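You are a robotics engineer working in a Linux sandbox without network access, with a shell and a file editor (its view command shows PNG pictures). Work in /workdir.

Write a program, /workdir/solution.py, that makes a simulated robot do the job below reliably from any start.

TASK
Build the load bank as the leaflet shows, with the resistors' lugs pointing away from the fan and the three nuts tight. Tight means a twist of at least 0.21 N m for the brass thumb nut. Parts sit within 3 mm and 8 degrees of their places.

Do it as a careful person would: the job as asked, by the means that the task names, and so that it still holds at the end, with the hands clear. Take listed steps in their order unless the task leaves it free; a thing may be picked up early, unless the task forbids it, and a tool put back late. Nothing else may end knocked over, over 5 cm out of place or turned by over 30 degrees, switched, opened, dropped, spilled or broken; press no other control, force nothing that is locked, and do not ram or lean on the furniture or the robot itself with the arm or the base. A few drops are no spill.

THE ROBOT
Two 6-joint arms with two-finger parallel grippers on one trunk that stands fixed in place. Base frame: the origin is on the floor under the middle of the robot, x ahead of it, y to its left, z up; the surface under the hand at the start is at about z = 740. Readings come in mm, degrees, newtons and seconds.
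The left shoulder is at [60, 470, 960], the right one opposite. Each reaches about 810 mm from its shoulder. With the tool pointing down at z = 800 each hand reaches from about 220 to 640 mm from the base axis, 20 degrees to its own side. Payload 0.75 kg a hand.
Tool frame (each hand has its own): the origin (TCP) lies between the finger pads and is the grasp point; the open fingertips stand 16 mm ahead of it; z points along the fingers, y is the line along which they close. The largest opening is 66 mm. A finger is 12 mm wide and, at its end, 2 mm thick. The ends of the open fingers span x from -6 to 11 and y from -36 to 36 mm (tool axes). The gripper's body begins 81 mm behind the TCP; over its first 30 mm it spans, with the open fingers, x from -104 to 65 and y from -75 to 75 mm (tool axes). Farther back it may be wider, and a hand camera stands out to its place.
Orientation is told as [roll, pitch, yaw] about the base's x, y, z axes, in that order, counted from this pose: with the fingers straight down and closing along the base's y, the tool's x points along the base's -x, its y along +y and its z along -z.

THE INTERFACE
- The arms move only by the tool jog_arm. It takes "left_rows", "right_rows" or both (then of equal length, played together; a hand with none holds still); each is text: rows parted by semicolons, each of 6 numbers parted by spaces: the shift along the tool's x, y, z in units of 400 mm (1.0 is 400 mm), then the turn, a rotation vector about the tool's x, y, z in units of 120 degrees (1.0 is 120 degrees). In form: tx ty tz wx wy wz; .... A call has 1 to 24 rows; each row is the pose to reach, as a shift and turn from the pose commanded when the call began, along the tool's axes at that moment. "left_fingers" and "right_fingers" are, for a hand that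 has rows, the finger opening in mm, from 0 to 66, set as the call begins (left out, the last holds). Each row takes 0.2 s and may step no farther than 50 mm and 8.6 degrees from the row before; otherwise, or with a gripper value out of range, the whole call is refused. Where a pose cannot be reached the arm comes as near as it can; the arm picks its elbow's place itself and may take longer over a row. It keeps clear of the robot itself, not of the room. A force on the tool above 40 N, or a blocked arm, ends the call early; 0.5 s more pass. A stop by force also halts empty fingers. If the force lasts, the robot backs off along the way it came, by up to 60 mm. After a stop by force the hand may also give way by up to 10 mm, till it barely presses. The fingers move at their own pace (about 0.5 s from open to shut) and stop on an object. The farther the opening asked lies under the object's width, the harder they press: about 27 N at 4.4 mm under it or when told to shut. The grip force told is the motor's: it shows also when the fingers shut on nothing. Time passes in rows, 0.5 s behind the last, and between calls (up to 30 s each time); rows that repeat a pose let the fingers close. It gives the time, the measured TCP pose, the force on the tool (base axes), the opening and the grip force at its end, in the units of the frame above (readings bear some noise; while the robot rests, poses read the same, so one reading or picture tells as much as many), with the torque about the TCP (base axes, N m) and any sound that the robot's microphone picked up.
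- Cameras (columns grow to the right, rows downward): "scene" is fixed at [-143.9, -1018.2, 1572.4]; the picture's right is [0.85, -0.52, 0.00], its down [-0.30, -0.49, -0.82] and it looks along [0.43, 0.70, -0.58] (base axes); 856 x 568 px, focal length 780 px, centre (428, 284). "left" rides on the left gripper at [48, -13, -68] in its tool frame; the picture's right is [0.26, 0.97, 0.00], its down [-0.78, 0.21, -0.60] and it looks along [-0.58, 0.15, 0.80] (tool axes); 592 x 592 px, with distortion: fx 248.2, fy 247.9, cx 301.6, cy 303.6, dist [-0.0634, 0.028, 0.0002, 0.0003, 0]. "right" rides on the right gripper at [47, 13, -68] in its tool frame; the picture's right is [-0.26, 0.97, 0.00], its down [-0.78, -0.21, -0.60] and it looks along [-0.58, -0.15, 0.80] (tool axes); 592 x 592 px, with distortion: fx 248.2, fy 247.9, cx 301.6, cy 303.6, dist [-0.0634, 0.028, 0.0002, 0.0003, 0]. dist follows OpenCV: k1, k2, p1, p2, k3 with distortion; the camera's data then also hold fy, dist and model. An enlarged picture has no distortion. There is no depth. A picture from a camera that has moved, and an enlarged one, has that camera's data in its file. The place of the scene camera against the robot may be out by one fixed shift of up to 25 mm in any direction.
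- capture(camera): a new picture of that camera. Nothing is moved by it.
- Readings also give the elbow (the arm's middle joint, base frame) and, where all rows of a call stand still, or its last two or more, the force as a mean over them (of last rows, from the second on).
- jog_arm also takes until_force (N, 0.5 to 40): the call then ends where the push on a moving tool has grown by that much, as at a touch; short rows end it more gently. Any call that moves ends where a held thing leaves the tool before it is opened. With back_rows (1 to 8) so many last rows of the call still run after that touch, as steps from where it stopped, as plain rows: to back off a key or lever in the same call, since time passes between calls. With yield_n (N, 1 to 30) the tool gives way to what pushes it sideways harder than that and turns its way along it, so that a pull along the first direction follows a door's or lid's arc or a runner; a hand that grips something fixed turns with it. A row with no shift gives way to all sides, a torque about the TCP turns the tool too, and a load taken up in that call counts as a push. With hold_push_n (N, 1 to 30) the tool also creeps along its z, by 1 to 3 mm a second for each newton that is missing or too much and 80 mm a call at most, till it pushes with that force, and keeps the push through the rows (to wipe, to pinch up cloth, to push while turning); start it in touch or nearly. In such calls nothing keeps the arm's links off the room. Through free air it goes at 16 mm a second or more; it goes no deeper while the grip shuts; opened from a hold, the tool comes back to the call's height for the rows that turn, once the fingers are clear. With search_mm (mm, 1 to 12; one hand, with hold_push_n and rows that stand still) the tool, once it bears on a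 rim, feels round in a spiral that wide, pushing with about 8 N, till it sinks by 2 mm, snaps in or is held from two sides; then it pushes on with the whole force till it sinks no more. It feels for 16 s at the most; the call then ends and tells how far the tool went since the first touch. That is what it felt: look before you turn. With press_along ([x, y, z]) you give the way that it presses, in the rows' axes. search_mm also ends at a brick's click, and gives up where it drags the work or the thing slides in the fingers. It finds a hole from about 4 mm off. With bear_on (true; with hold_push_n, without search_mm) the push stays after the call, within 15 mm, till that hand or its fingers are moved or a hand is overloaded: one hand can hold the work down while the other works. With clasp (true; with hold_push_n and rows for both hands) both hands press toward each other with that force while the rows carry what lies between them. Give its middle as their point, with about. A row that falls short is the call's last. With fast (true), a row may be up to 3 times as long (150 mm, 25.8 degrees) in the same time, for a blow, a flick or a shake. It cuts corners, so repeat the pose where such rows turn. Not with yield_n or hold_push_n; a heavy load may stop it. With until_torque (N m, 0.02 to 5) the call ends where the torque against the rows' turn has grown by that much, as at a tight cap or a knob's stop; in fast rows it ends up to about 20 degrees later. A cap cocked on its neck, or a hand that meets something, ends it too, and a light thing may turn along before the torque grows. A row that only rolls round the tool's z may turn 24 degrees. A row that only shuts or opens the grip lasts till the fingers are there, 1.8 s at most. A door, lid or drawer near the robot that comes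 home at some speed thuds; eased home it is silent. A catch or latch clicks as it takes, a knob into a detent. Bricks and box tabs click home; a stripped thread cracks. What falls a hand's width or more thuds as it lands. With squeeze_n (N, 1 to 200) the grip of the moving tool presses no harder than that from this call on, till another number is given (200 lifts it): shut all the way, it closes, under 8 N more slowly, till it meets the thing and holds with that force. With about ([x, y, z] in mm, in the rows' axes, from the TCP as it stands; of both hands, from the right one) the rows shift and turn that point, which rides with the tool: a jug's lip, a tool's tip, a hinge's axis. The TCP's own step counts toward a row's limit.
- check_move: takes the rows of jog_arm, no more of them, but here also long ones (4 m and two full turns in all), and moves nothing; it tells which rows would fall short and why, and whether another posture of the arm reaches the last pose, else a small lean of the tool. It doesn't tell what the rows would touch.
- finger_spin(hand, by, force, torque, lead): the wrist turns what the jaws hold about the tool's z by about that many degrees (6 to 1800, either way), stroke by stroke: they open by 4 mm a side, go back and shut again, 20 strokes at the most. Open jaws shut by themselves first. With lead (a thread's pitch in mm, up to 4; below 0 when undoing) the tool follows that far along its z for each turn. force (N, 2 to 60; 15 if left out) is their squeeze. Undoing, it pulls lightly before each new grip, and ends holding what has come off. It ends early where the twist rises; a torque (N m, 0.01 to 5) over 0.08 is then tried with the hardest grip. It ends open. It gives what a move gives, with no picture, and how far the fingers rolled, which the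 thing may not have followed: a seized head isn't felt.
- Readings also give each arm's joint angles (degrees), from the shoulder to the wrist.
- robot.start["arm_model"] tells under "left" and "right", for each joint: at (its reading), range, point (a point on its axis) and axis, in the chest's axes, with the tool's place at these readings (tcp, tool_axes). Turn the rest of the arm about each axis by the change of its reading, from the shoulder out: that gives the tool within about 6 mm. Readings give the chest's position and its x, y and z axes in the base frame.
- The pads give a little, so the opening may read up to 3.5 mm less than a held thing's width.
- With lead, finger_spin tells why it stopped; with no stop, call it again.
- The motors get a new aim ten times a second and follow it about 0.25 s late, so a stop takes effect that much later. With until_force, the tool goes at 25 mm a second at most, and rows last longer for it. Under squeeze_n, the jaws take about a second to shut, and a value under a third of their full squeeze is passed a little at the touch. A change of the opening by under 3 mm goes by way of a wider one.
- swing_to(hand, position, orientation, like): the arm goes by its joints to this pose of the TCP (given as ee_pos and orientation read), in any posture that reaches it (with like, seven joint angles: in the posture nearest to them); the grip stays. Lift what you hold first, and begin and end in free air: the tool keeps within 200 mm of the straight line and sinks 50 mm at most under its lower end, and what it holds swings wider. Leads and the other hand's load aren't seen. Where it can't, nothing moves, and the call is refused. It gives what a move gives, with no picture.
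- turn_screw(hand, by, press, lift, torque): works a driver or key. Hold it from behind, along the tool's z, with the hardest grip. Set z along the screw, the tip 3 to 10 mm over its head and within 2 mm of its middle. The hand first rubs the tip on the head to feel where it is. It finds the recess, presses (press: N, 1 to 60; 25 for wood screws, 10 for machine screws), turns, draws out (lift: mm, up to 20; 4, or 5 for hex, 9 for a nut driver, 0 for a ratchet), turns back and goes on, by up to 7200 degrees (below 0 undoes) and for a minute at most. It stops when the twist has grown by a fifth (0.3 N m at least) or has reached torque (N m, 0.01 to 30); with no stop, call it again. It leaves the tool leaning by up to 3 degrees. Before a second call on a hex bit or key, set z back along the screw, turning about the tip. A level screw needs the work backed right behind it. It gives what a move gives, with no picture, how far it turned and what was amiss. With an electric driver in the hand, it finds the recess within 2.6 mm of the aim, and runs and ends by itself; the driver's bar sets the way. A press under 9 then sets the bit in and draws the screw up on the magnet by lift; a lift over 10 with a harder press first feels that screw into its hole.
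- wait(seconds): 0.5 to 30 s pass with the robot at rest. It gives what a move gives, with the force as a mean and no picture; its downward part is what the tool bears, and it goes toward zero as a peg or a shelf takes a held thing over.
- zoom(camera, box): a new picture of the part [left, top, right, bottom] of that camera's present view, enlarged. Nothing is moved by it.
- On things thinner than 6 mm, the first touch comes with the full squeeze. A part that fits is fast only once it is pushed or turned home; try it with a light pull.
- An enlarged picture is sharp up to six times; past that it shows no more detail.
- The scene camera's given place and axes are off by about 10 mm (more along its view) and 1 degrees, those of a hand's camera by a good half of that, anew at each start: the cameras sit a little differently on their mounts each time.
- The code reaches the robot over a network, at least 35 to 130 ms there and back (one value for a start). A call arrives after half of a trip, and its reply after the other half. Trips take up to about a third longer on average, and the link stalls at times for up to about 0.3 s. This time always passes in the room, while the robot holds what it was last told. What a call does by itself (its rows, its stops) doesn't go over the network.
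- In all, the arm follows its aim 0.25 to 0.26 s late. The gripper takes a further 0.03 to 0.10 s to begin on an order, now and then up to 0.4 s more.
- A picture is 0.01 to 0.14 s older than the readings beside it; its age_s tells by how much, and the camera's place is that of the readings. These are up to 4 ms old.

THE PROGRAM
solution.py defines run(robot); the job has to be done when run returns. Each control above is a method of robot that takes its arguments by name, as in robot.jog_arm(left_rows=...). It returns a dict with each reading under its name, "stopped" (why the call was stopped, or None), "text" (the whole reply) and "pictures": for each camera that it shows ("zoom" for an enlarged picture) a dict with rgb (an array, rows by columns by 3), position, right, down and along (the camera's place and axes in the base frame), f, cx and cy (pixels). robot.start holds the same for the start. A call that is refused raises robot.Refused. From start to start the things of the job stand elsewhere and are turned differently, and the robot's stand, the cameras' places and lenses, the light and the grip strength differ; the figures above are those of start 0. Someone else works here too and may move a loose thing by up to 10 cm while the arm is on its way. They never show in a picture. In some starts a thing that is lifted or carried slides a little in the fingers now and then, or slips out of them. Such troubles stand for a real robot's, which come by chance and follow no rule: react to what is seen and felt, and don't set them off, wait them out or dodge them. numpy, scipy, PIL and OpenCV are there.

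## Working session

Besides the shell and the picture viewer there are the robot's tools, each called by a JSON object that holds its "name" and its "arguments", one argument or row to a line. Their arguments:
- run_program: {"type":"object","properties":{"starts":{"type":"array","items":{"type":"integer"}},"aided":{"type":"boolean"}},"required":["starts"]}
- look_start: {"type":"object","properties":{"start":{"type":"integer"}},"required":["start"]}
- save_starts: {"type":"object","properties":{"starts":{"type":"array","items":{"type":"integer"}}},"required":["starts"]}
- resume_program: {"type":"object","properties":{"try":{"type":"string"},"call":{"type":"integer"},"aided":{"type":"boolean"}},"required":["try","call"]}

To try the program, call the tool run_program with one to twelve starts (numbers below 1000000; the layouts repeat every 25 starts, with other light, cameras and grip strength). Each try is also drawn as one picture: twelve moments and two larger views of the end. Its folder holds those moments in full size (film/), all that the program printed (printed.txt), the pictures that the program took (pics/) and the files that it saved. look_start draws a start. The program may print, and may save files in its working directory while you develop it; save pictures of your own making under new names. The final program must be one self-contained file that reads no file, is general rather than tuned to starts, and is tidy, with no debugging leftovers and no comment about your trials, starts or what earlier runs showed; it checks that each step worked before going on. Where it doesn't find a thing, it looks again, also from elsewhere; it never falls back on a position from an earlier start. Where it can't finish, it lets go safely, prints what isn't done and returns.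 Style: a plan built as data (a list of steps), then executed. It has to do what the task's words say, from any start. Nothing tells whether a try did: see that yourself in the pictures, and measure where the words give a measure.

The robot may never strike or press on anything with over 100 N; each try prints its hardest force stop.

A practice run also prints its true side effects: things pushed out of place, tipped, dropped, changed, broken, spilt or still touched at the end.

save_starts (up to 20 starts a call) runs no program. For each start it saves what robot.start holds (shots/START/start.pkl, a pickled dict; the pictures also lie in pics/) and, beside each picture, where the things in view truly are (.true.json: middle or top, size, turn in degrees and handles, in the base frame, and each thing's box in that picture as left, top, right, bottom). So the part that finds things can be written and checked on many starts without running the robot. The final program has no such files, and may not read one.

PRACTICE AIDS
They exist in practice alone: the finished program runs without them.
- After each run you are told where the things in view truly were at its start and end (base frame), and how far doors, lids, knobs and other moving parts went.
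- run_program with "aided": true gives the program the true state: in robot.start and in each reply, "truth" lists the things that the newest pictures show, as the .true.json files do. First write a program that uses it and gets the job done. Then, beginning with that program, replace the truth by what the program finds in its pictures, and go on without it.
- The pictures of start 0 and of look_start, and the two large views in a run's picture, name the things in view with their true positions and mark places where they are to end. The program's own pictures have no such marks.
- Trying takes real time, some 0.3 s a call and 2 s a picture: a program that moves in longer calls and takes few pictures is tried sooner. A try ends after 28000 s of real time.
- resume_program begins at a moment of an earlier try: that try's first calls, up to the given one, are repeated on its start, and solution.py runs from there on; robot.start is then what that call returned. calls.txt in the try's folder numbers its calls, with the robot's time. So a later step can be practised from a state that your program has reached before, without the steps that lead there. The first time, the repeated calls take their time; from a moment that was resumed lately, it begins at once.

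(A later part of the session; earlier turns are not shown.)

```bash
cd /workdir && cat src/40_arm.py
```

```text
# ======================================================================================
# The arms. Their joints are soft and stick, and their readings are some millimetres and
# degrees off; both are learnt as the work goes on.
# ======================================================================================

SHOULDER = {"left": np.array([60.0, 470, 960]), "right": np.array([60.0, -470, 960])}
UPPER_ARM, FOREARM, HAND = np.array([60.0, 0, 300]), 300.0, 199.7
JOINT_LOW = np.array([-170, -98, 22, -130, 9, -170])
JOINT_HIGH = np.array([170, 68, 160, 130, 122, 170])
EASY = np.array([10, 8, 12, 10, 16, 25])
STRETCHED = 46.0  # with the elbow straighter than this the arm is unsteady, and its friction reads as a bump


def links(name, q):
    """The frames of the six joints and of the tool, in the robot's base frame."""
    q = np.moveaxis(np.asarray(q, float), -1, 0)
    steps = [shift(SHOULDER[name]) @ turn(Z, q[0]), turn(Y, q[1]),
             shift(UPPER_ARM) @ turn(Y, q[2] - 90), shift(FOREARM * X) @ turn(X, q[3]),
             turn(Y, q[4]), turn(X, q[5]), shift(HAND * X) @ turn(Y, 90)]
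    return list(itertools.accumulate(steps, np.matmul))


def jacobian(name, q):
    """The tool's twist for one degree of each joint."""
    *frames, tool = links(name, q)
    axes = np.stack([F[..., :3, k] for F, k in zip(frames, (2, 1, 1, 0, 1, 0))], -1)
    levers = np.stack([place(tool) - place(F) for F in frames], -1)
    return np.concatenate([np.radians(np.cross(axes, levers, axis=-2)), axes], -2)


def joint_angles(name, T):
    """Inverse kinematics, with the elbow up. Past its reach the arm is told as straight."""
    wrist = place(T) - HAND * T[..., :3, 2] - SHOULDER[name]
    span, upper = norm(wrist, axis=-1), norm(UPPER_ARM)
    crank = np.degrees(np.arctan2(UPPER_ARM[0], UPPER_ARM[2]))
    raised = np.clip((upper ** 2 + span ** 2 - FOREARM ** 2) / (2 * upper * span), -1, 1)
    bent = np.clip((span ** 2 - upper ** 2 - FOREARM ** 2) / (2 * upper * FOREARM), -1, 1)
    waist = heading(wrist)
    shoulder = angle_between(wrist, Z) - np.degrees(np.arccos(raised)) - crank
    elbow = np.degrees(np.arccos(bent)) + crank
    w, p = np.radians(waist), np.radians(shoulder + elbow - 90)
    across = np.stack([-np.sin(w), np.cos(w), 0 * w], -1)
    along = np.stack([np.cos(w) * np.cos(p), np.sin(w) * np.cos(p), -np.sin(p)], -1)
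    x, y, z = (T[..., :3, k] for k in range(3))
    wrist = [np.arctan2(dot(across, z), dot(np.cross(across, along), z)),
             np.arccos(np.clip(dot(along, z), -1, 1)), np.arctan2(dot(along, y), -dot(along, x))]
    return np.stack([waist, shoulder, elbow, *np.degrees(wrist)], -1)


def strain(q):
    """How awkward a posture is: nought well inside the joints' ranges, infinite outside."""
    room = np.minimum(q - JOINT_LOW, JOINT_HIGH - q)
    return np.where(room.min(-1) < 0, np.inf, (np.maximum(1 - room / EASY, 0) ** 2).sum(-1)
                    + np.square(q[..., 3] / 110) + 0.45 * np.square(np.maximum(STRETCHED + 14 - q[..., 2], 0) / 14))


def camera_pose(data):
    u, _, v = np.linalg.svd(np.c_[data["right"], data["down"], data["along"]])
    T = shift(data["position"])
    T[:3, :3] = u @ v
    return T


class Deviation:
    """Kalman filter for the true tool pose in the kit frame, against the pose that is read.
    Its state: a twist of the kit's frame, six joint offsets, four sags, a twist of the tool,
    and a rest that drifts as the arm moves."""

    PRIOR = np.r_[[30, 30, 4, 0.2, 0.2, 4], [1.5, 2, 2, 2, 2, 2.5], [0.7] * 4,
                  [0.7, 0.7, 0.7, 0.3, 0.3, 0.3], [0.8, 0.8, 0.8, 0.2, 0.2, 0.2]]

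    def __init__(self, name, frame):
        self.name, self.frame, self.q = name, frame, np.zeros(6)
        self.state, self.covariance = np.zeros(len(self.PRIOR)), np.diag(self.PRIOR ** 2)

    def basis(self, q):
        """The tool's twist (robot axes) for a unit of each state."""
        J, tool = jacobian(self.name, q), links(self.name, q)[-1]
        sags = J[..., 1:5] * J[..., 2:3, 1:5] / (8, 5, 3, 3)
        return np.concatenate([carried(place(tool) - place(self.frame)), J, sags, both(tool),
                               np.broadcast_to(np.eye(6), J.shape)], -1)

    def true(self, reading):
        twist = self.basis(joint_angles(self.name, reading)) @ self.state
        return inv(self.frame) @ nudge(reading, twist)

    def joints(self, T):
        """The joint readings at which the tool truly is at T."""
        goal = self.frame @ T
        q = joint_angles(self.name, goal)
        for _ in range(3):
            q = joint_angles(self.name, nudge(goal, -self.basis(q) @ self.state))
        return q

    def drift(self, q):
        kept = np.exp(-norm((q - self.q) * (1, 1, 1, 0.5, 0.5, 0.2)) / 40)
        scale = np.r_[np.ones(len(self.state) - 6), np.full(6, kept)]
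        self.state, self.q = self.state * scale, q
        self.covariance = (self.covariance * np.outer(scale, scale)
                           + np.diag((1 - scale ** 2) * self.PRIOR ** 2))

    def effect(self):
        """How the kit seems to shift in the hand's camera for a unit of each state."""
        lever = place(self.frame) - place(links(self.name, self.q)[-1])
        return -both(self.frame).T @ carried(lever) @ self.basis(self.q)

    def update(self, fit):
        H = self.effect()
        self.covariance = inv(inv(self.covariance) + H.T @ fit.info @ H)
        pull = fit.info @ difference(fit.pose, np.eye(4)) + fit.pull
        self.state = self.state + self.covariance @ H.T @ pull
        self.frame, self.state[:6] = nudge(self.frame, -self.state[:6]), 0


class Stopped(Exception):
    """A move was cut short, as by a bump."""


class Slipped(Stopped):
    """What the hand held has left it."""


class Arm:
    """One arm with its hand and camera. Poses given to it and by it are true tool poses in the
    kit frame; `command` and `reading` alone are in the robot's own terms."""

    STILL = np.array([0.02, 0.03, 0.03, 0.06, 0.06, 0.1])
    SCATTER = np.array([0.09, 0.12, 0.25, 0.12, 0.15, 0.15])

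    def __init__(self, cell, name):
        self.cell, self.name = cell, name
        self.side = 1 if name == "left" else -1
        self.camera_y = -14 * self.side
        self.deviation = Deviation(name, np.eye(4))
        self.command = None
        self.mount = inv(self.reading) @ camera_pose(cell.last["pictures"][name])
        self.lens = Picture(cell.last["pictures"][name], self.mount)
        self.way = np.zeros(6)
        self.held = self.in_hand = self.held_width = self.board = None

    # ---- readings

    def read(self, key):
        return self.cell.last[f"{self.name}_{key}"]

    @property
    def reading(self):
        T = shift(self.read("ee_pos"))
        T[:3, :3] = Rotation.from_euler("xyz", self.read("orientation"), degrees=True).as_matrix()
        return T @ DOWN

    @property
    def q(self):
        return joint_angles(self.name, self.reading)

    @property
    def width(self):
        return self.read("width")

    @property
    def pose(self):
        return self.deviation.true(self.reading)

    @property
    def shoulder(self):
        return apply(inv(self.deviation.frame), SHOULDER[self.name])

    @property
    def twist(self):
        """The torque against a clockwise roll, with the roll joint's friction in it."""
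        return -np.dot(self.read("wrist_torque"), self.reading[:3, 2])

    def joints(self, T):
        return self.deviation.joints(T)

    # ---- motion

    def friction(self, q):
        """Middle and half width of the band by which each joint's command leads its reading."""
        lever = np.abs(jacobian(self.name, q)[2])
        return (np.array([0, -0.163 * lever[1], -0.07 * lever[2], 0, -0.03 * lever[4], 0]),
                np.array([0.15, 0.46 + 0.083 * lever[1], 0.36, 0.23, 0.27, 0.2]))

    def jog(self, commands, fingers=None):
        """Plays command poses, one a row."""
        rows = []
        for T in commands:
            before = rows[-1] if rows else self.commanded()
            step = difference(T, before)
            n = int(max(norm(step[:3]) / 48, norm(step[3:]) / 8.3)) + 1
            rows += list(between(before, T, np.arange(1, n + 1) / n))
        options = {} if fingers is None else {f"{self.name}_fingers": float(np.clip(fingers, 0, OPEN))}
        size = -(-len(rows) // -(-len(rows) // 24))
        for i in range(0, len(rows), size):
            part = inv(self.command) @ np.array(rows[i:i + size])
            numbers = np.c_[place(part) / 400, rotvec(part) / 120]
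            text = "; ".join(" ".join(f"{x:.6f}" for x in row) for row in numbers)
            self.arrive(rows[i:i + size][-1], self.cell.call("jog_arm", **{f"{self.name}_rows": text}, **options))

    def ask_swing(self, q):
        """Asks for a move straight by the joints. Gives the reply, or None if it is refused."""
        T = links(self.name, q)[-1]
        angles = Rotation.from_matrix((T @ DOWN)[:3, :3]).as_euler("xyz", degrees=True)
        mirror = -self.side  # the left arm reads its turning joints the other way round
        like = self.read("joint angles") + np.insert((q - self.q) * (mirror, 1, 1, mirror, 1, mirror), 2, 0)
        try:
            return self.cell.call("swing_to", hand=self.name, position=place(T).tolist(),
                                  orientation=angles.tolist(), like=like.tolist())
        except self.cell.robot.Refused:
            return None

    def swing(self, q):
        """Gives the joints new commands. That is steadier than rows, which shake a little."""
        reply = self.ask_swing(q)
        if reply is None:
            self.jog([links(self.name, q)[-1]])
        else:
            self.arrive(links(self.name, q)[-1], reply)

    def arrive(self, command, reply):
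        """Takes note of how a move ended."""
        self.deviation.drift(self.q)
        self.command = command
        if reply["stopped"]:
            for arm in self.cell.arms:
                arm.command = None
        if self.held is not None and self.width < self.held_width - 9:
            raise Slipped(f"the {self.held.kind.name} slipped out of the fingers")
        if reply["stopped"]:
            raise Stopped(reply["stopped"])

    def commanded(self):
        """The pose that the arm was last told. A stop changes it, so then it is told anew."""
        if self.command is None:
            q = self.q + self.friction(self.q)[0]
            reply = self.ask_swing(q)
            self.command = self.reading if reply is None or reply["stopped"] else links(self.name, q)[-1]
            self.way = np.zeros(6)
        return self.command

    def roll(self, angle):
        """Turns the hand clockwise by its last joint alone."""
        self.swing(joint_angles(self.name, self.commanded()) + angle * np.eye(6)[5])

    def follow(self, path, fingers=None):
        """Takes the joints along a path, leading each by its friction."""
        self.commanded()
        commands, before = [], self.q
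        for q in path:
            self.way = np.clip(self.way + (q - before) / self.STILL / 2, -1, 1)
            middle, half = self.friction(q)
            commands.append(links(self.name, q + middle + half * self.way)[-1])
            before = q
        self.jog(commands, fingers)
        self.cell.note("follow", self, goal=path[-1], way=self.way.copy())

    def lengths(self, path):
        """How long each stretch of a joint path is, with turns counted like millimetres."""
        steps = np.diff(path, axis=0)
        twists = np.einsum("nij,nj->ni", jacobian(self.name, path[:-1] + steps / 2), steps)
        return np.max([norm(twists[:, :3], axis=1), 4.2 * norm(twists[:, 3:], axis=1),
                       6 * np.abs(steps[:, :3]).max(1)], 0) + 1e-6

    def spaced(self, corners, step, ease=False):
        """Points along a joint path, about a step (mm) apart."""
        gone = np.r_[0, np.cumsum(self.lengths(corners))]
        n = int(gone[-1] / step) + 1
        marks = gone[-1] * (eased(n) if ease else np.linspace(0, 1, n + 1))
        return np.stack([np.interp(marks, gone, joint) for joint in corners.T], 1)

    def sweep(self, q):
        """Goes to the joint angles on the straight way between them."""
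        self.follow(self.spaced(np.array([self.q, q]), 32, ease=True))

    def line(self, T, step=10.0):
        """Takes the tool straight to T, by up to step (mm) a row."""
        twist = difference(T, self.pose)
        n = int(max(norm(twist[:3]), 3 * norm(twist[3:])) / step) + 1
        self.follow(self.joints(between(self.pose, T, eased(n))))

    def settle(self, T, slack, point=GRIP, tries=6):
        """Trims the tool onto T until a point that it carries is within the slack (a twist, in
        kit axes). Each trim is left to the joints that are likely to do it best."""
        extra = np.zeros(6)
        for attempt in range(tries + 1):
            q, pose = self.q, self.pose
            scale = carried(pose[:3, :3] @ point) / np.array(slack)[:, None]
            error = scale @ difference(T, pose)
            if np.abs(error).max() < 1 or attempt == tries:
                break
            J = scale @ both(self.deviation.frame).T @ jacobian(self.name, q)
            options = []
            for used in itertools.product((0, 1), repeat=6):
                A = J * used
                step = np.linalg.solve(A.T @ A + 1e-3 * np.eye(6), A.T @ error)
                options.append((norm(error - A @ step) ** 2 + norm(A * self.SCATTER) ** 2 + 9 * (sum(used) == 0),
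                                tuple(step)))
            step = np.array(min(options)[1])
            self.trim(step, extra)
            stuck = (self.q - q) * np.sign(step) < 0.3 * np.abs(step)
            extra = np.where(stuck, extra + 0.07, 0)
        return np.abs(error).max()

    def trim(self, step=np.zeros(6), extra=0.0):
        """Moves some joints by a little, while the others rest in the middle of their band."""
        q = self.q
        middle, half = self.friction(q)
        self.way = np.sign(step)
        self.swing(q + middle + self.way * (half + extra) + step)
        self.cell.note("trim", self, before=q, step=step, extra=extra)

    def plunge(self, depth):
        """A short way down by the one or two joints that do it most nearly straight."""
        J = both(self.deviation.frame).T @ jacobian(self.name, self.q)
        weights = np.array([1, 1, 1, 0.5, 0.5, 0.5])
        options = []
        for used in ([1], [1, 4], [1, 2], [1, 2, 4]):
            step = np.zeros(6)
            step[used] = np.linalg.lstsq(J[:, used] * weights[:, None], -depth * np.eye(6)[2], rcond=None)[0]
            miss = (J @ step * weights)[[0, 1, 3, 4]]
            options.append((norm(miss) ** 2 + norm((J * self.SCATTER)[:2, used]) ** 2, tuple(step)))
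        before = self.pose
        self.trim(np.array(min(options)[1]))
        self.cell.note("plunge", self, moved=difference(self.pose, before))

    def stir(self, radius):
        """Circles the fingertips by the waist and wrist, while the other joints keep pressing."""
        q, used = joint_angles(self.name, self.commanded()), [0, 3, 4]
        J = jacobian(self.name, q)[:2, used] / self.SCATTER[used]
        angles = np.radians(np.arange(0, 360, 45))
        steps = np.zeros((len(angles), 6))
        steps[:, used] = radius * np.c_[np.cos(angles), np.sin(angles)] @ np.linalg.pinv(J).T / self.SCATTER[used]
        reach = np.abs(steps).max(0) + 1e-9
        steps *= 1 + self.friction(q)[1] / reach * (reach > 0.08)
        self.jog(list(links(self.name, np.r_[q + steps, [q]])[-1]))
        self.cell.note("stir", self, steps=steps)

    def fingers(self, width, rows=2):
        self.jog([self.commanded()] * rows, fingers=width)

    # ---- pictures

    def picture(self, box=None):
        if box is None:
            data = self.cell.call("capture", camera=self.name)["pictures"][self.name]
        else:
            data = self.cell.call("zoom", camera=self.name, box=[int(b) for b in box])["pictures"]["zoom"]
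        self.cell.note("picture", self, data=data)
        return self.aimed(Picture(data, self.mount))

    def close_up(self, points, margin):
        """An enlarged picture that holds the points and a margin (mm), or None if it cannot."""
        self.lens.pose = self.pose @ self.mount
        u = self.lens.project(points)
        rim = margin * self.lens.scale(points.mean(0))
        low, high = np.maximum(u.min(0) - rim, 0), np.minimum(u.max(0) + rim, self.lens.size - 1)
        if (high - low).min() < 12:
            return None
        half = np.clip((high - low).max() / 2, 45, self.lens.size.min() / 2 - 1)
        middle = np.clip((low + high) / 2, half, self.lens.size - 1 - half)
        return self.picture(np.r_[middle - half, middle + half])

    def aimed(self, picture, subject=None):
        """Gives the newest picture its camera's pose, and what may hide its subject."""
        pose = self.pose
        if self.held is not None:
            self.held.pose = pose @ self.in_hand
        picture.pose = pose @ self.mount
        picture.blockers = [(fingers(self.width), pose, 1.5)] + [
            (thing.shape, thing.pose, 1.5 if thing.step or thing is self.held else 4)
            for thing in self.cell.things if thing is not subject]
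        if subject is not None:
            picture.blockers.append((RODS_ALONE, UPRIGHT, 0.7))
        return picture

    def register(self, picture, shape=KIT, rough=False):
        """Learns from the kit in the picture where the tool truly is. Tells whether it could.
        Given the base alone, it allows for that having slid a little on the board."""
        self.deviation.drift(self.q)
        if shape is BASE:
            self.deviation.covariance[[0, 1, 5], [0, 1, 5]] += np.square([1.2, 1.2, 0.3])
        self.aimed(picture)
        H = self.deviation.effect()
        prior = inv(H @ self.deviation.covariance @ H.T)
        home = np.eye(4)
        trials = [(home, ROUGH[-1:]), (home, ROUGH[-4:])]
        if rough:
            trials += [(shift(x, y, 0) @ turn(Z, yaw), ROUGH) for yaw in (0, -4, 4)
                       for y in (0, -25, 25, -50, 50) for x in (0, -25, 25)]
        fit = Fit(home)
        for start, reaches in trials:
            if fit.quality < 0.82:
                other = fit_shape([(picture, shape)], start, home, prior, reaches + FINE)
                fit = max(fit, other, key=lambda f: f.quality)
        self.cell.note("register", self, quality=fit.quality, count=fit.count, fit=fit.pose)
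        if fit.quality < 0.62 or fit.count < (24 if fit.quality < 0.85 else 14):
            return False
        self.deviation.update(fit)
        self.aimed(picture)
        return True

    def calibrate_camera(self):
        """Finds where the camera sits against the fingers, from their outlines."""
        views = []
        for width in (18, 42, OPEN):
            self.fingers(width)
            picture = self.picture((130, 160, 470, 500))
            picture.pose, picture.blockers = self.mount, []
            views.append((picture, fingers(self.width)))
        best = Fit(np.eye(4))
        for picture, shape in views[::-1]:
            ahead = [shift(self.mount[:3, 2] * d) for d in np.arange(-12, 12.1, 1.5)]
            for _, T in scan(picture, shape, ahead, 15, 0.7, self.mount[:3, :2].T)[:2]:
                fit = fit_shape(views, T, np.eye(4), information(6, 6, 6, 0.7, 0.7, 0.7))
                best = max(best, fit, key=lambda f: f.quality)
        if best.quality > 0.5:
            self.mount = inv(best.pose) @ self.mount
        return best.quality


def eased(n):
    """Fractions of a way that begins and ends gently, in about n steps."""
    steps = np.minimum(np.minimum(np.arange(1, n + 3), np.arange(n + 2, 0, -1)), 2.5) if n > 1 else np.ones(1)
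    return np.cumsum(steps) / steps.sum()
```

```bash
cd /workdir && cat src/70_cell.py src/75_watch.py src/80_hands.py
```

```text
# ======================================================================================
# Getting about.
# ======================================================================================

def aim(arm, point, lean=0.0, yaw=0.0):
    """A tool pose at a point of the robot's frame, leaning away from the arm's shoulder."""
    away = heading(np.asarray(point) - SHOULDER[arm.name])
    return shift(point) @ turn(Z, away) @ turn(Y, -lean) @ turn(Z, yaw) @ DOWN


class Cell:
    """The robot, its two arms and what is known about the things on the bench."""

    def __init__(self, robot):
        self.robot, self.last, self.things = robot, dict(robot.start), []
        self.arms = [Arm(self, name) for name in ("right", "left")]
        self.active, self.failures, self.looks = None, [], 0

    def call(self, control, **arguments):
        reply = getattr(self.robot, control)(**arguments)
        self.last.update(reply)
        return reply

    def note(self, kind, arm, **details):
        pass

    @staticmethod
    def rest_posture(arm):
        return joint_angles(arm.name, aim(arm, (270, 440 * arm.side, 1070)))

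    def wake(self):
        """Calibrates each hand's camera and finds the kit with it."""
        for arm in self.arms:
            arm.swing(self.rest_posture(arm))
        for arm in self.arms:
            s = arm.side
            for point, lean, yaw in (((330, 250 * s, 990), -10, 40 * s), ((380, 330 * s, 1000), -15, 0)):
                arm.sweep(joint_angles(arm.name, aim(arm, point, lean, yaw)))
                if arm.calibrate_camera() > 0.7:
                    break
            for point, lean, yaw in (((400, 130 * s, 1060), -8, -20 * s), ((400, 60 * s, 1040), 0, 30 * s),
                                     ((430, 260 * s, 1080), 0, -50 * s)):
                arm.sweep(joint_angles(arm.name, aim(arm, point, lean, yaw)))
                arm.deviation = Deviation(arm.name, np.eye(4))
                picture = arm.picture()
                frame = find_kit(picture)
                if frame is not None:
                    arm.deviation = Deviation(arm.name, frame)
                    if arm.register(picture, rough=True):
                        arm.register(picture)
                        arm.board = board_colour(picture, plan_grid(BOARD_X, BOARD_Y, 0, 5))
                        break
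            else:
                raise Stuck(f"the {arm.name} hand cannot find the kit")
            self.active = arm
            self.park(arm)

    def lowest(self, arm, T, holding=True):
        """Height of the lowest point of the hand and of what it holds."""
        points = hand_shape(round(arm.width), arm.camera_y).corners
        if holding and arm.held is not None:
            points = np.r_[points, apply(arm.in_hand, arm.held.shape.corners)]
        return apply(T, points)[:, 2].min()

    def raised(self, arm, T, level):
        """Joints at which the hand is over T and clears a level; drawn in if the reach needs it."""
        bend = min(STRETCHED, arm.joints(T)[2] - 0.5)
        T = up(max(0, level - self.lowest(arm, T)), T)
        inward = unit((arm.shoulder - place(T)) * (1, 1, 0))
        qs = arm.joints(shift(np.outer(np.arange(0, 200, 2), inward)) @ T)
        return qs[np.argmax(qs[:, 2] > max(bend, JOINT_LOW[2]))]

    def route(self, arm, q, level):
        """Joint waypoints: up to the level, across, and down to q."""
        ends = arm.pose, arm.deviation.true(links(arm.name, q)[-1])
        ramps = []
        for T, end in zip(ends, (arm.q, q)):
            low = self.lowest(arm, T)
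            heights = np.linspace(low, level, int((level - low) / 25) + 2)[1:] if level > low + 3 else []
            ramps.append([end] + [self.raised(arm, T, z) for z in heights])
        return np.array(ramps[0] + ramps[1][::-1])

    def route_room(self, arm, path, width):
        """The least clearance on a path, leaving out what its ends have to put up with."""
        space, rooms = Space(self.things, [arm.held]), []
        for q, T in zip(path, arm.deviation.true(links(arm.name, path)[-1])):
            room = space.room(arm, T, width, q)
            if arm.held is not None:
                room = min(room, space.around(arm.held.shape, T @ arm.in_hand))
            rooms.append(room)
        gone = np.r_[0, np.cumsum(arm.lengths(path))]
        ends = np.minimum(rooms[0] + 0.1 * gone, rooms[-1] + 0.1 * (gone[-1] - gone))
        return np.min(np.where(np.array(rooms) < ends - 1, rooms, 30))

    def travel(self, arm, q, width=None):
        """Brings an arm to the joint angles, high enough to pass over everything."""
        if self.active not in (None, arm):
            self.park(self.active)
        self.active = arm
        far = arm.lengths(np.array([arm.q, q]))[0] > 90
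        best = -np.inf, None
        for level in (0, 60)[2 * far:] + (112, 165, 205, 250):
            corners = self.route(arm, q, level)
            room = self.route_room(arm, arm.spaced(corners, 16), max(width or 0, arm.width))
            best = max(best, (room, corners), key=lambda option: option[0])
            if room > 14:
                break
        self.note("travel", arm, room=best[0], level=level)
        speed = 26 if arm.held is not None else 36
        arm.follow(arm.spaced(best[1], speed, ease=True), fingers=width)

    def look_at(self, point, distance=350, yaw=0, arms=None):
        """Brings a camera over a point, with the hand turned by about yaw. Gives its arm."""
        yaws, leans, extras = np.mgrid[-90:91:15, -25:46:5, 0:121:40].reshape(3, -1)
        R = turn(Z, yaw + yaws) @ turn(Y, -leans) @ DOWN
        slant = angle_between(R[:, :3, :3] @ CLEAR_VIEW, -Z)
        options = []
        for arm in arms or self.arms:
            tools = shift(point) @ R @ shift(-place(arm.mount) - np.outer(distance + extras, CLEAR_VIEW))
            qs = arm.joints(tools)
            costs = (strain(qs) + np.square(slant / 30) + np.square(yaws / 50) + extras / 80
                     + 0.3 * (arm is not self.active))
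            options += [(cost, arm, T, q) for cost, T, q in zip(costs, tools, qs) if np.isfinite(cost)]
        space = Space(self.things)
        for _, arm, T, q in sorted(options, key=lambda option: option[0]):
            if self.lowest(arm, T) > 110 and space.room(arm, T, OPEN, q) > 18:
                self.travel(arm, q, OPEN)
                return arm
        return None

    def park(self, arm):
        self.travel(arm, self.rest_posture(arm))
        self.active = None


class Stuck(Exception):
    """The job cannot go on."""


# ======================================================================================
# Keeping track of the parts.
# ======================================================================================

# Places to look at and turns of the hand: first those that cover the board, then others.
OVERVIEW = [((-75, y, 0), 0) for y in (340, 170, 0, -170, -340)]
FURTHER = ([((50, y, 0), 0) for y in (-260, -90, 90, 260)] + [((-110, 470, 0), 0), ((-110, -470, 0), 0)]
           + [((x, y, 0), yaw) for yaw in (50, -50) for x in (-130, 30) for y in (-400, -200, 0, 200, 400)])


class Watcher(Cell):
    """Finds the parts, and notices when they are no longer where they were."""

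    @property
    def loose(self):
        return [thing for thing in self.things if thing.step is None]

    def lacking(self, kind=None):
        """Whether fewer parts (of a kind) are known than the kit has."""
        return any(sum(thing.kind is k for thing in self.things) < k.count
                   for k in ([kind] if kind else KINDS.values()))

    def sight(self, arm, thing, reach=14, coloured=False):
        """Fits a resting thing in a close picture; if asked, only where its colour is right."""
        picture = arm.close_up(thing.corners, reach)
        if picture is None:
            return Fit(thing.pose)
        arm.aimed(picture, thing)
        ray = unit(thing.middle - picture.eye)
        guesses = [shift(d * ray) @ thing.pose for d in (0, -3, 3, -7, 7)]
        slack = 2 if abs(thing.pose[2, 2]) > 0.99 else 6
        prior = information(8, 8, 4, slack, slack, 8)
        fit = find_shape(picture, TUBE if thing.shape is RESISTOR else thing.shape, guesses, reach, prior)
        if thing.shape is RESISTOR and fit.quality > 0.4:
            fit.pose = self.with_lugs(thing, picture, fit.pose)
        elif fit.quality > 0.4 and thing.step is None:
            fit = right_way_up(picture, thing.kind, fit, 6)
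        self.note("sight", arm, name=thing.kind.name, quality=fit.quality, fit=fit.pose, guess=thing.pose)
        return fit if not coloured or looks_like(thing.kind, picture, fit.pose, arm.board) else Fit(thing.pose)

    @staticmethod
    def with_lugs(thing, picture, T):
        """A tube's pose with its lugs where the picture, or else an earlier one, has them."""
        turned, plainness = find_lugs(picture, T)
        if plainness > 0.5 or not thing.lugs:
            thing.lugs = plainness > 0.5
            return turned
        return T

    def note_tint(self, arm, thing, picture):
        red, squareness = tube_redness(picture, thing.pose)
        thing.tints.append((red - (arm.board[0] - arm.board[1]), squareness))

    def notice(self, arm, centre, radius):
        """Brings the map up to date within a radius. Gives the spots that it cannot explain."""
        self.looks += 1
        picture = arm.picture()
        arm.register(picture)
        board = board_colour(picture, plan_grid(BOARD_X, BOARD_Y, 0, 4))
        arm.board = arm.board if board is None else board
        picture.blockers = picture.blockers[:1]
        view = PlanView(picture, arm.board)
        for thing in self.loose:
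            presence = view.presence(thing)
            small = thing.kind.name in ("bush", "nut")
            if presence is not None and thing.rise <= 45 and (
                    presence < 0.55 or small and not looks_like(thing.kind, picture, thing.pose, arm.board)):
                self.look_again(arm, thing)
        for thing in self.things:
            view.cover(thing)
        puzzles = []
        while (spot := view.next_spot(centre, radius)) is not None and len(puzzles) < 10:
            close = arm.close_up(np.array([spot, spot + (picture.eye - spot) * 0.1]), 72)
            thing = close and identify(view, arm.aimed(close, Thing(None, None)), spot)
            self.note("spot", arm, spot=spot, name=thing and thing.kind.name, fit=thing and thing.pose)
            if thing is None:
                puzzles.append(spot)
                continue
            if thing.shape is RESISTOR:
                thing.pose = self.with_lugs(thing, close, thing.pose)
            if self.enter(thing):
                view.cover(thing)
        for thing in self.loose:
            if thing.shape is RESISTOR:
                self.note_tint(arm, thing, arm.aimed(picture, thing))
                if not thing.lugs and norm((thing.middle - centre)[:2]) < radius and picture.shows(thing.middle[None])[0]:
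                    fit = self.sight(arm, thing)
                    thing.pose = fit.pose if thing.lugs else thing.pose
        return [spot for spot in puzzles if view.seen[view.index(spot)]]

    def look_again(self, arm, thing):
        """Keeps a doubtful thing in the map only if a close picture shows it."""
        fit = self.sight(arm, thing, coloured=True)
        if fit.quality > thing.kind.plain - 0.05:
            thing.pose = levelled(thing.kind, grounded(thing.shape, fit.pose, place(arm.pose @ arm.mount)))
        else:
            self.things.remove(thing)

    def enter(self, thing):
        """Puts a thing into the map, in place of loose ones that would lie inside it."""
        inside = [other for other in self.things if gap(thing.shape, thing.pose, other.shape, other.pose) < -4]
        if any(other.step or other.shape.radius > 1.5 * thing.shape.radius for other in inside):
            return False
        self.things = [other for other in self.things if other not in inside] + [thing]
        return True

    def search(self, views, enough, distance=350):
        """Looks at one place after another, and closely at what puzzles it, until enough()."""
        puzzles = []
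        for point, yaw in views:
            if enough():
                return
            arm = self.look_at(np.array(point, float), distance, yaw)
            puzzles += self.notice(arm, np.array(point), 330) if arm else []
        visited = []
        for spot in puzzles:
            taken = [thing.middle for thing in self.things] + visited
            if not enough() and len(visited) < 5 and all(norm((spot - p)[:2]) > 35 for p in taken):
                visited.append(spot)
                arm = self.look_at(spot, 280)
                if arm:
                    self.notice(arm, spot, 140)

    def survey(self):
        self.search(OVERVIEW, lambda: not self.lacking() and self.looks >= len(OVERVIEW))
        self.search(FURTHER[:6], lambda: not self.lacking())

    def seek(self, kind, near=None):
        """Looks for the missing parts of a kind: where one was last, then all over."""
        def enough():
            return not self.lacking(kind)

        if near is not None:
            self.search([(np.r_[near[:2], 0] + off, yaw) for off, yaw in (
                ((0, 0, 0), 0), ((-70, 90, 0), 25), ((-70, -90, 0), -25))], enough, 320)
        self.search(OVERVIEW, enough)
        self.search(FURTHER[:6], enough)
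        self.search(FURTHER[6:], enough, 290)

    def study_resistors(self):
        """Looks from other sides at each resistor whose colour or lugs have not shown yet."""
        for off in (0, 190), (0, -190), (-150, 0), (70, 0), (60, 110), (60, -110):
            for thing in self.loose:
                known = thing.lugs and max(squareness for _, squareness in thing.tints) > 0.34
                if thing.shape is RESISTOR and thing in self.things and not known:
                    self.search([(np.r_[thing.middle[:2] + off, 0], 0)], lambda: False)


# ======================================================================================
# Taking parts and putting them in.
# ======================================================================================

class Handler(Watcher):
    """The moves of one carry."""

    def check_hold(self, arm, also=np.zeros((0, 3))):
        """Measures how the held thing lies in the fingers, in a picture that also holds some
        points. Gives the picture, or None if the thing cannot be made out."""
        thing, tool = arm.held, arm.pose
        pose, pinch = tool @ arm.in_hand, apply(tool, GRIP)
        picture = arm.aimed(arm.close_up(np.r_[apply(pose, thing.shape.corners), also], 9), thing)
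        M = both(tool).T @ carried(pinch - place(pose))
        prior = M.T @ information(3, 0.4, 3, 1.5, 8, 3) @ M
        fit = Fit(pose)
        for reach, angles in (8, (0, -4, 4, -9, 9, -16, 16)), (15, range(-48, 49, 6)):
            if fit.quality < 0.55:
                guesses = about(pinch, turn(tool[:3, 1], np.array(angles, float))) @ pose
                other = find_shape(picture, thing.shape, guesses, reach, prior, tool[:3, [0, 2]].T, tries=5)
                fit = max(fit, other, key=lambda f: f.quality)
        self.note("hold", arm, name=thing.kind.name, quality=fit.quality, fit=fit.pose, guess=pose)
        if fit.quality < 0.4:
            return None
        thing.pose = self.with_lugs(thing, picture, fit.pose) if thing.shape is RESISTOR else fit.pose
        arm.in_hand = inv(tool) @ thing.pose
        return picture

    def take(self, leg):
        """Picks the thing up. Tells whether it is in the hand."""
        arm, thing = leg.arm, leg.thing
        planned = thing.pose @ leg.grasp
        clear = max(45, thing.corners[:, 2].max() + 12 - apply(planned, GRIP)[2], thing.rise)
        self.travel(arm, self.raised(arm, planned, self.lowest(arm, planned) + clear), leg.opening)
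        arm.register(arm.picture())
        fit = self.sight(arm, thing)
        if fit.quality < 0.45:
            self.failures.append(planned)
            self.things.remove(thing)
            self.seek(thing.kind, thing.middle)
            return False
        thing.pose = fit.pose
        goal = thing.pose @ leg.grasp
        change = difference(goal, planned)
        if norm(change[:2]) > 9 or norm(change[3:]) > 12:
            return False
        self.failures.append(planned)
        above = max(22, min(clear, thing.corners[:, 2].max() + 8 - apply(goal, GRIP)[2]))
        arm.line(up(above, goal))
        arm.settle(up(above, goal), (1.3, 1.3, 4, 2, 2, 2), tries=4)
        arm.line(up(1, goal), 6)
        arm.settle(goal, (1, 1, 0.8, 1.5, 1.5, 1.5), tries=5)
        self.note("at grasp", arm, goal=goal)
        in_hand = inv(arm.pose) @ thing.pose
        arm.fingers(0, rows=3)
        self.note("shut", arm, force=arm.read("gripper_force"))
        if not leg.width - 5 < arm.width < leg.width + 3:
            arm.fingers(leg.opening)
            arm.line(up(above, goal))
            return False
        self.failures.pop()
        arm.in_hand = shift(0, -apply(in_hand, apply(leg.grasp, GRIP))[1], 0) @ in_hand
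        arm.held, arm.held_width, rise = thing, arm.width, thing.rise
        arm.line(up(rise, goal), 10 if rise <= 45 else 6)
        picture = self.check_hold(arm)
        if picture and thing.shape is RESISTOR:
            self.note_tint(arm, thing, picture)
        elif picture and (pose := right_way_up(picture, thing.kind, Fit(thing.pose), 8).pose) is not thing.pose:
            arm.in_hand = inv(arm.pose) @ pose
            self.note("wrong way up", arm)
            self.descend(arm, goal)
            self.release(arm, 45)
            return False
        return True

    def descend(self, arm, tool, step=6.0):
        """Lowers the tool to a pose. Gives by how much it stays above it."""
        arm.line(tool, step)
        self.note("descend", arm, goal=tool)
        return place(arm.pose)[2] - place(tool)[2]

    def release(self, arm, rise):
        tool, width = arm.pose, arm.held_width
        arm.held.pose, arm.held = tool @ arm.in_hand, None
        arm.fingers(width + 10.5, rows=3)
        self.note("released", arm)
        arm.line(up(rise, tool))

    def set_down(self, arm, station):
        """Leaves the held thing at a station on the board."""
        thing = arm.held
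        self.travel(arm, arm.joints(up(30, station.pose @ inv(arm.in_hand))))
        arm.register(arm.picture())
        self.check_hold(arm)
        goal = station.pose @ inv(arm.in_hand)
        goal = up(max(0, 0.5 - self.lowest(arm, goal, holding=False)), goal)
        arm.line(up(8, goal))
        arm.settle(up(8, goal), (3, 3, 3, 1, 1, 3), tries=3)
        for depth in (-1.5, -5, -9):
            if self.descend(arm, up(depth, goal), 3) > 1.5:
                break
        self.release(arm, station.rise)
        thing.pose = levelled(thing.kind, up(-thing.corners[:, 2].min(), thing.pose))

    def put_away(self, leg, origin):
        """Sets down what the hand holds in an open place, or else where it came from."""
        station = Planner(self.arms, self.things, leg.thing).drop_off(leg)
        self.set_down(leg.arm, station or Station(origin))

    def can_bring(self, arm, poses, room=0.5):
        """Whether the held thing, as it now lies in the fingers, can be brought to the poses."""
        tools, space = np.array(poses) @ inv(arm.in_hand), Space(self.things, [arm.held])
        qs = arm.joints(tools)
        return (np.all((qs > JOINT_LOW - 3) & (qs < JOINT_HIGH + 3))
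                and min(space.room(arm, T, arm.width, q) for T, q in zip(tools, qs)) > room)

    def viewpoint(self, arm, step, entry):
        """A pose for the held part, nearly over its place, from which the rods show past it."""
        rods = [y for y in ROD_Y if step.kind.shape.hulls[0].distance(apply(inv(entry), (ROD_X, y, ROD_TOP))) < 2]
        marks = np.array([(ROD_X, y, ROD_TOP - z) for y in rods for z in (0, 5, 10)])
        options, lens = [], arm.lens
        for off in [(0, 0, 16)] + [p for r in (12, 24, 36) for z in (16, 28) for p in ring_points(r, z, 8)] * len(rods[:1]):
            pose = shift(off) @ entry
            tool = pose @ inv(arm.in_hand)
            lens.pose, lens.blockers = tool @ arm.mount, [(fingers(arm.width), tool, 2.5), (arm.held.shape, pose, 3.5)]
            hidden = 1 - lens.shows(marks, 30).mean() if rods else 0
            options.append((60 * hidden + norm(off), pose))
        options.sort(key=lambda option: option[0])
        return next((pose for _, pose in options[:12] if self.can_bring(arm, [pose], 6)), up(16, entry))

    def lead_in(self, arm, step, entry, rest):
        """Brings the held part over its rod or pocket and a short way in. Tells whether it is."""
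        def sunk():
            return step.entry - apply(arm.pose @ arm.in_hand, step.mouth)[2]

        guide = np.array([np.r_[place(entry)[:2], step.entry - 30]])
        depth = min(8.0, place(entry)[2] - place(rest)[2] + 1.5)
        slack = 0.45, 0.45, 2.5, 1.2, 1.2, min(1.2, 40 / step.kind.shape.radius)
        for dx, dy in (0, 0), (0, 0), (1.4, 0), (-1.4, 0), (0, 1.4), (0, -1.4):
            if not self.can_bring(arm, [up(5, entry), rest], -2):
                return False
            self.travel(arm, arm.joints(self.viewpoint(arm, step, entry) @ inv(arm.in_hand)))
            arm.register(arm.picture(), BASE)
            picture = self.check_hold(arm, guide)
            if picture is None or not self.can_bring(arm, [up(5, entry), rest]):
                return False
            arm.register(picture, BASE)
            goal = shift(dx, dy, 5) @ entry @ inv(arm.in_hand)
            if norm((place(goal) - place(arm.pose))[:2]) > 7:
                arm.line(up(10, goal), 6)
            arm.line(up(3, goal), 5)
            left = arm.settle(goal, slack, apply(arm.in_hand, step.mouth), tries=14)
            self.note("lined up", arm, left=left, goal=goal)
            before = arm.in_hand
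            self.check_hold(arm, guide)
            if left > 3.5 or norm(apply(arm.in_hand, step.mouth) - apply(before, step.mouth)) > 1.2:
                continue
            arm.plunge(depth - sunk())
            for radius in 1.2, 2.2:
                if sunk() < 0.6 * depth:
                    self.note("blocked", arm, sunk=sunk())
                    arm.stir(radius)
                    self.note("stirred", arm, sunk=sunk())
            if step.tighten:
                self.catch_thread(arm, step)
            self.check_hold(arm, guide)
            beside, above, turned = step.miss(arm.held.pose)
            self.note("led in", arm, beside=beside, depth=sunk(), turned=turned)
            if beside < 4 and sunk() > 0.55 * depth:
                return True
            arm.line(up(18, arm.pose), 6)
        return False

    def catch_thread(self, arm, step):
        """Turns a nut a little while it bears on its rod."""
        for angles in np.linspace(-6, -48, 8), np.linspace(6, 48, 8):
            path = arm.joints(up(-1.5, about(place(step.seat), turn(Z, angles)) @ arm.pose))
            space = Space(self.things, [arm.held])
            if np.isfinite(strain(path)).all() and space.room(
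                    arm, arm.deviation.true(links(arm.name, path[-1])[-1]), arm.width, path[-1]) > 3:
                return arm.follow(path)

    def lower(self, arm, step, rest):
        """Takes a part that its rod or pocket leads down to where it is to be let go."""
        for _ in range(3):
            goal = rest @ inv(arm.in_hand)
            left = place(arm.pose)[2] - place(goal)[2]
            heights = [*np.linspace(left, 11, int(left / 40) + 2)[1:]] * bool(left > 20) + [-1.5]
            for height in heights:
                if self.descend(arm, up(height, goal), 6 if height > 0 else 3) > 7:
                    break
                if height == 11:
                    arm.settle(up(height, goal), (0.9, 0.9, 3, 1.2, 1.2, 1.5), apply(arm.in_hand, step.mouth), 4)
            self.check_hold(arm)
            if place(arm.held.pose)[2] < place(rest)[2] + 2.5:
                return
            goal = up(place(arm.held.pose)[2] - place(rest)[2] + 2.5, rest) @ inv(arm.in_hand)
            arm.settle(goal, (0.5, 0.5, 1.5, 1, 1, 1.2), apply(arm.in_hand, step.mouth), tries=6)

    def put_in(self, leg, step):
        """Builds the held part in and lets it go. Tells whether it came so far."""
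        arm, rest = leg.arm, leg.station.pose
        seat = up(step.seat[2, 3] - rest[2, 3], rest)
        if not self.lead_in(arm, step, up(step.entry - step.floor, seat), rest):
            self.failures.append(rest @ leg.grasp)
            return False
        if not step.tighten:
            self.lower(arm, step, rest)
        self.release(arm, leg.station.rise)
        leg.thing.pose = rest if step.tighten else seat
        return True

    def inspect(self, step, thing, arm=None):
        """Looks for a part at its seat, from where an arm is and then from elsewhere. Marks it
        as built in if it is; else notes where it is, or takes it out of the map."""
        expected, seen, likely, thing.lugs = thing.pose, None, False, False
        for yaw in (None, 0, 45, -45)[arm is None:]:
            if yaw is not None:
                arm = self.look_at(thing.middle, 215, yaw)
                if arm is None:
                    continue
            arm.register(arm.picture(), BASE)
            fit = self.sight(arm, thing, 9)
            self.note("inspect", arm, quality=fit.quality, count=fit.count, miss=step.miss(fit.pose))
            if fit.quality < thing.kind.plain - 0.1 or fit.count < 25:
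                continue
            if thing.shape is RESISTOR and not thing.lugs:
                likely |= step.is_met_by(shift(place(fit.pose) - place(expected)) @ expected)
            elif step.is_met_by(fit.pose):
                seen, likely = None, True
                break
            elif seen is None:
                seen = fit.pose
            else:
                break
        if seen is not None:
            thing.pose = seen
        elif likely:
            thing.pose, thing.step = expected, step
        else:
            self.things.remove(thing)
        return thing.step is step
```

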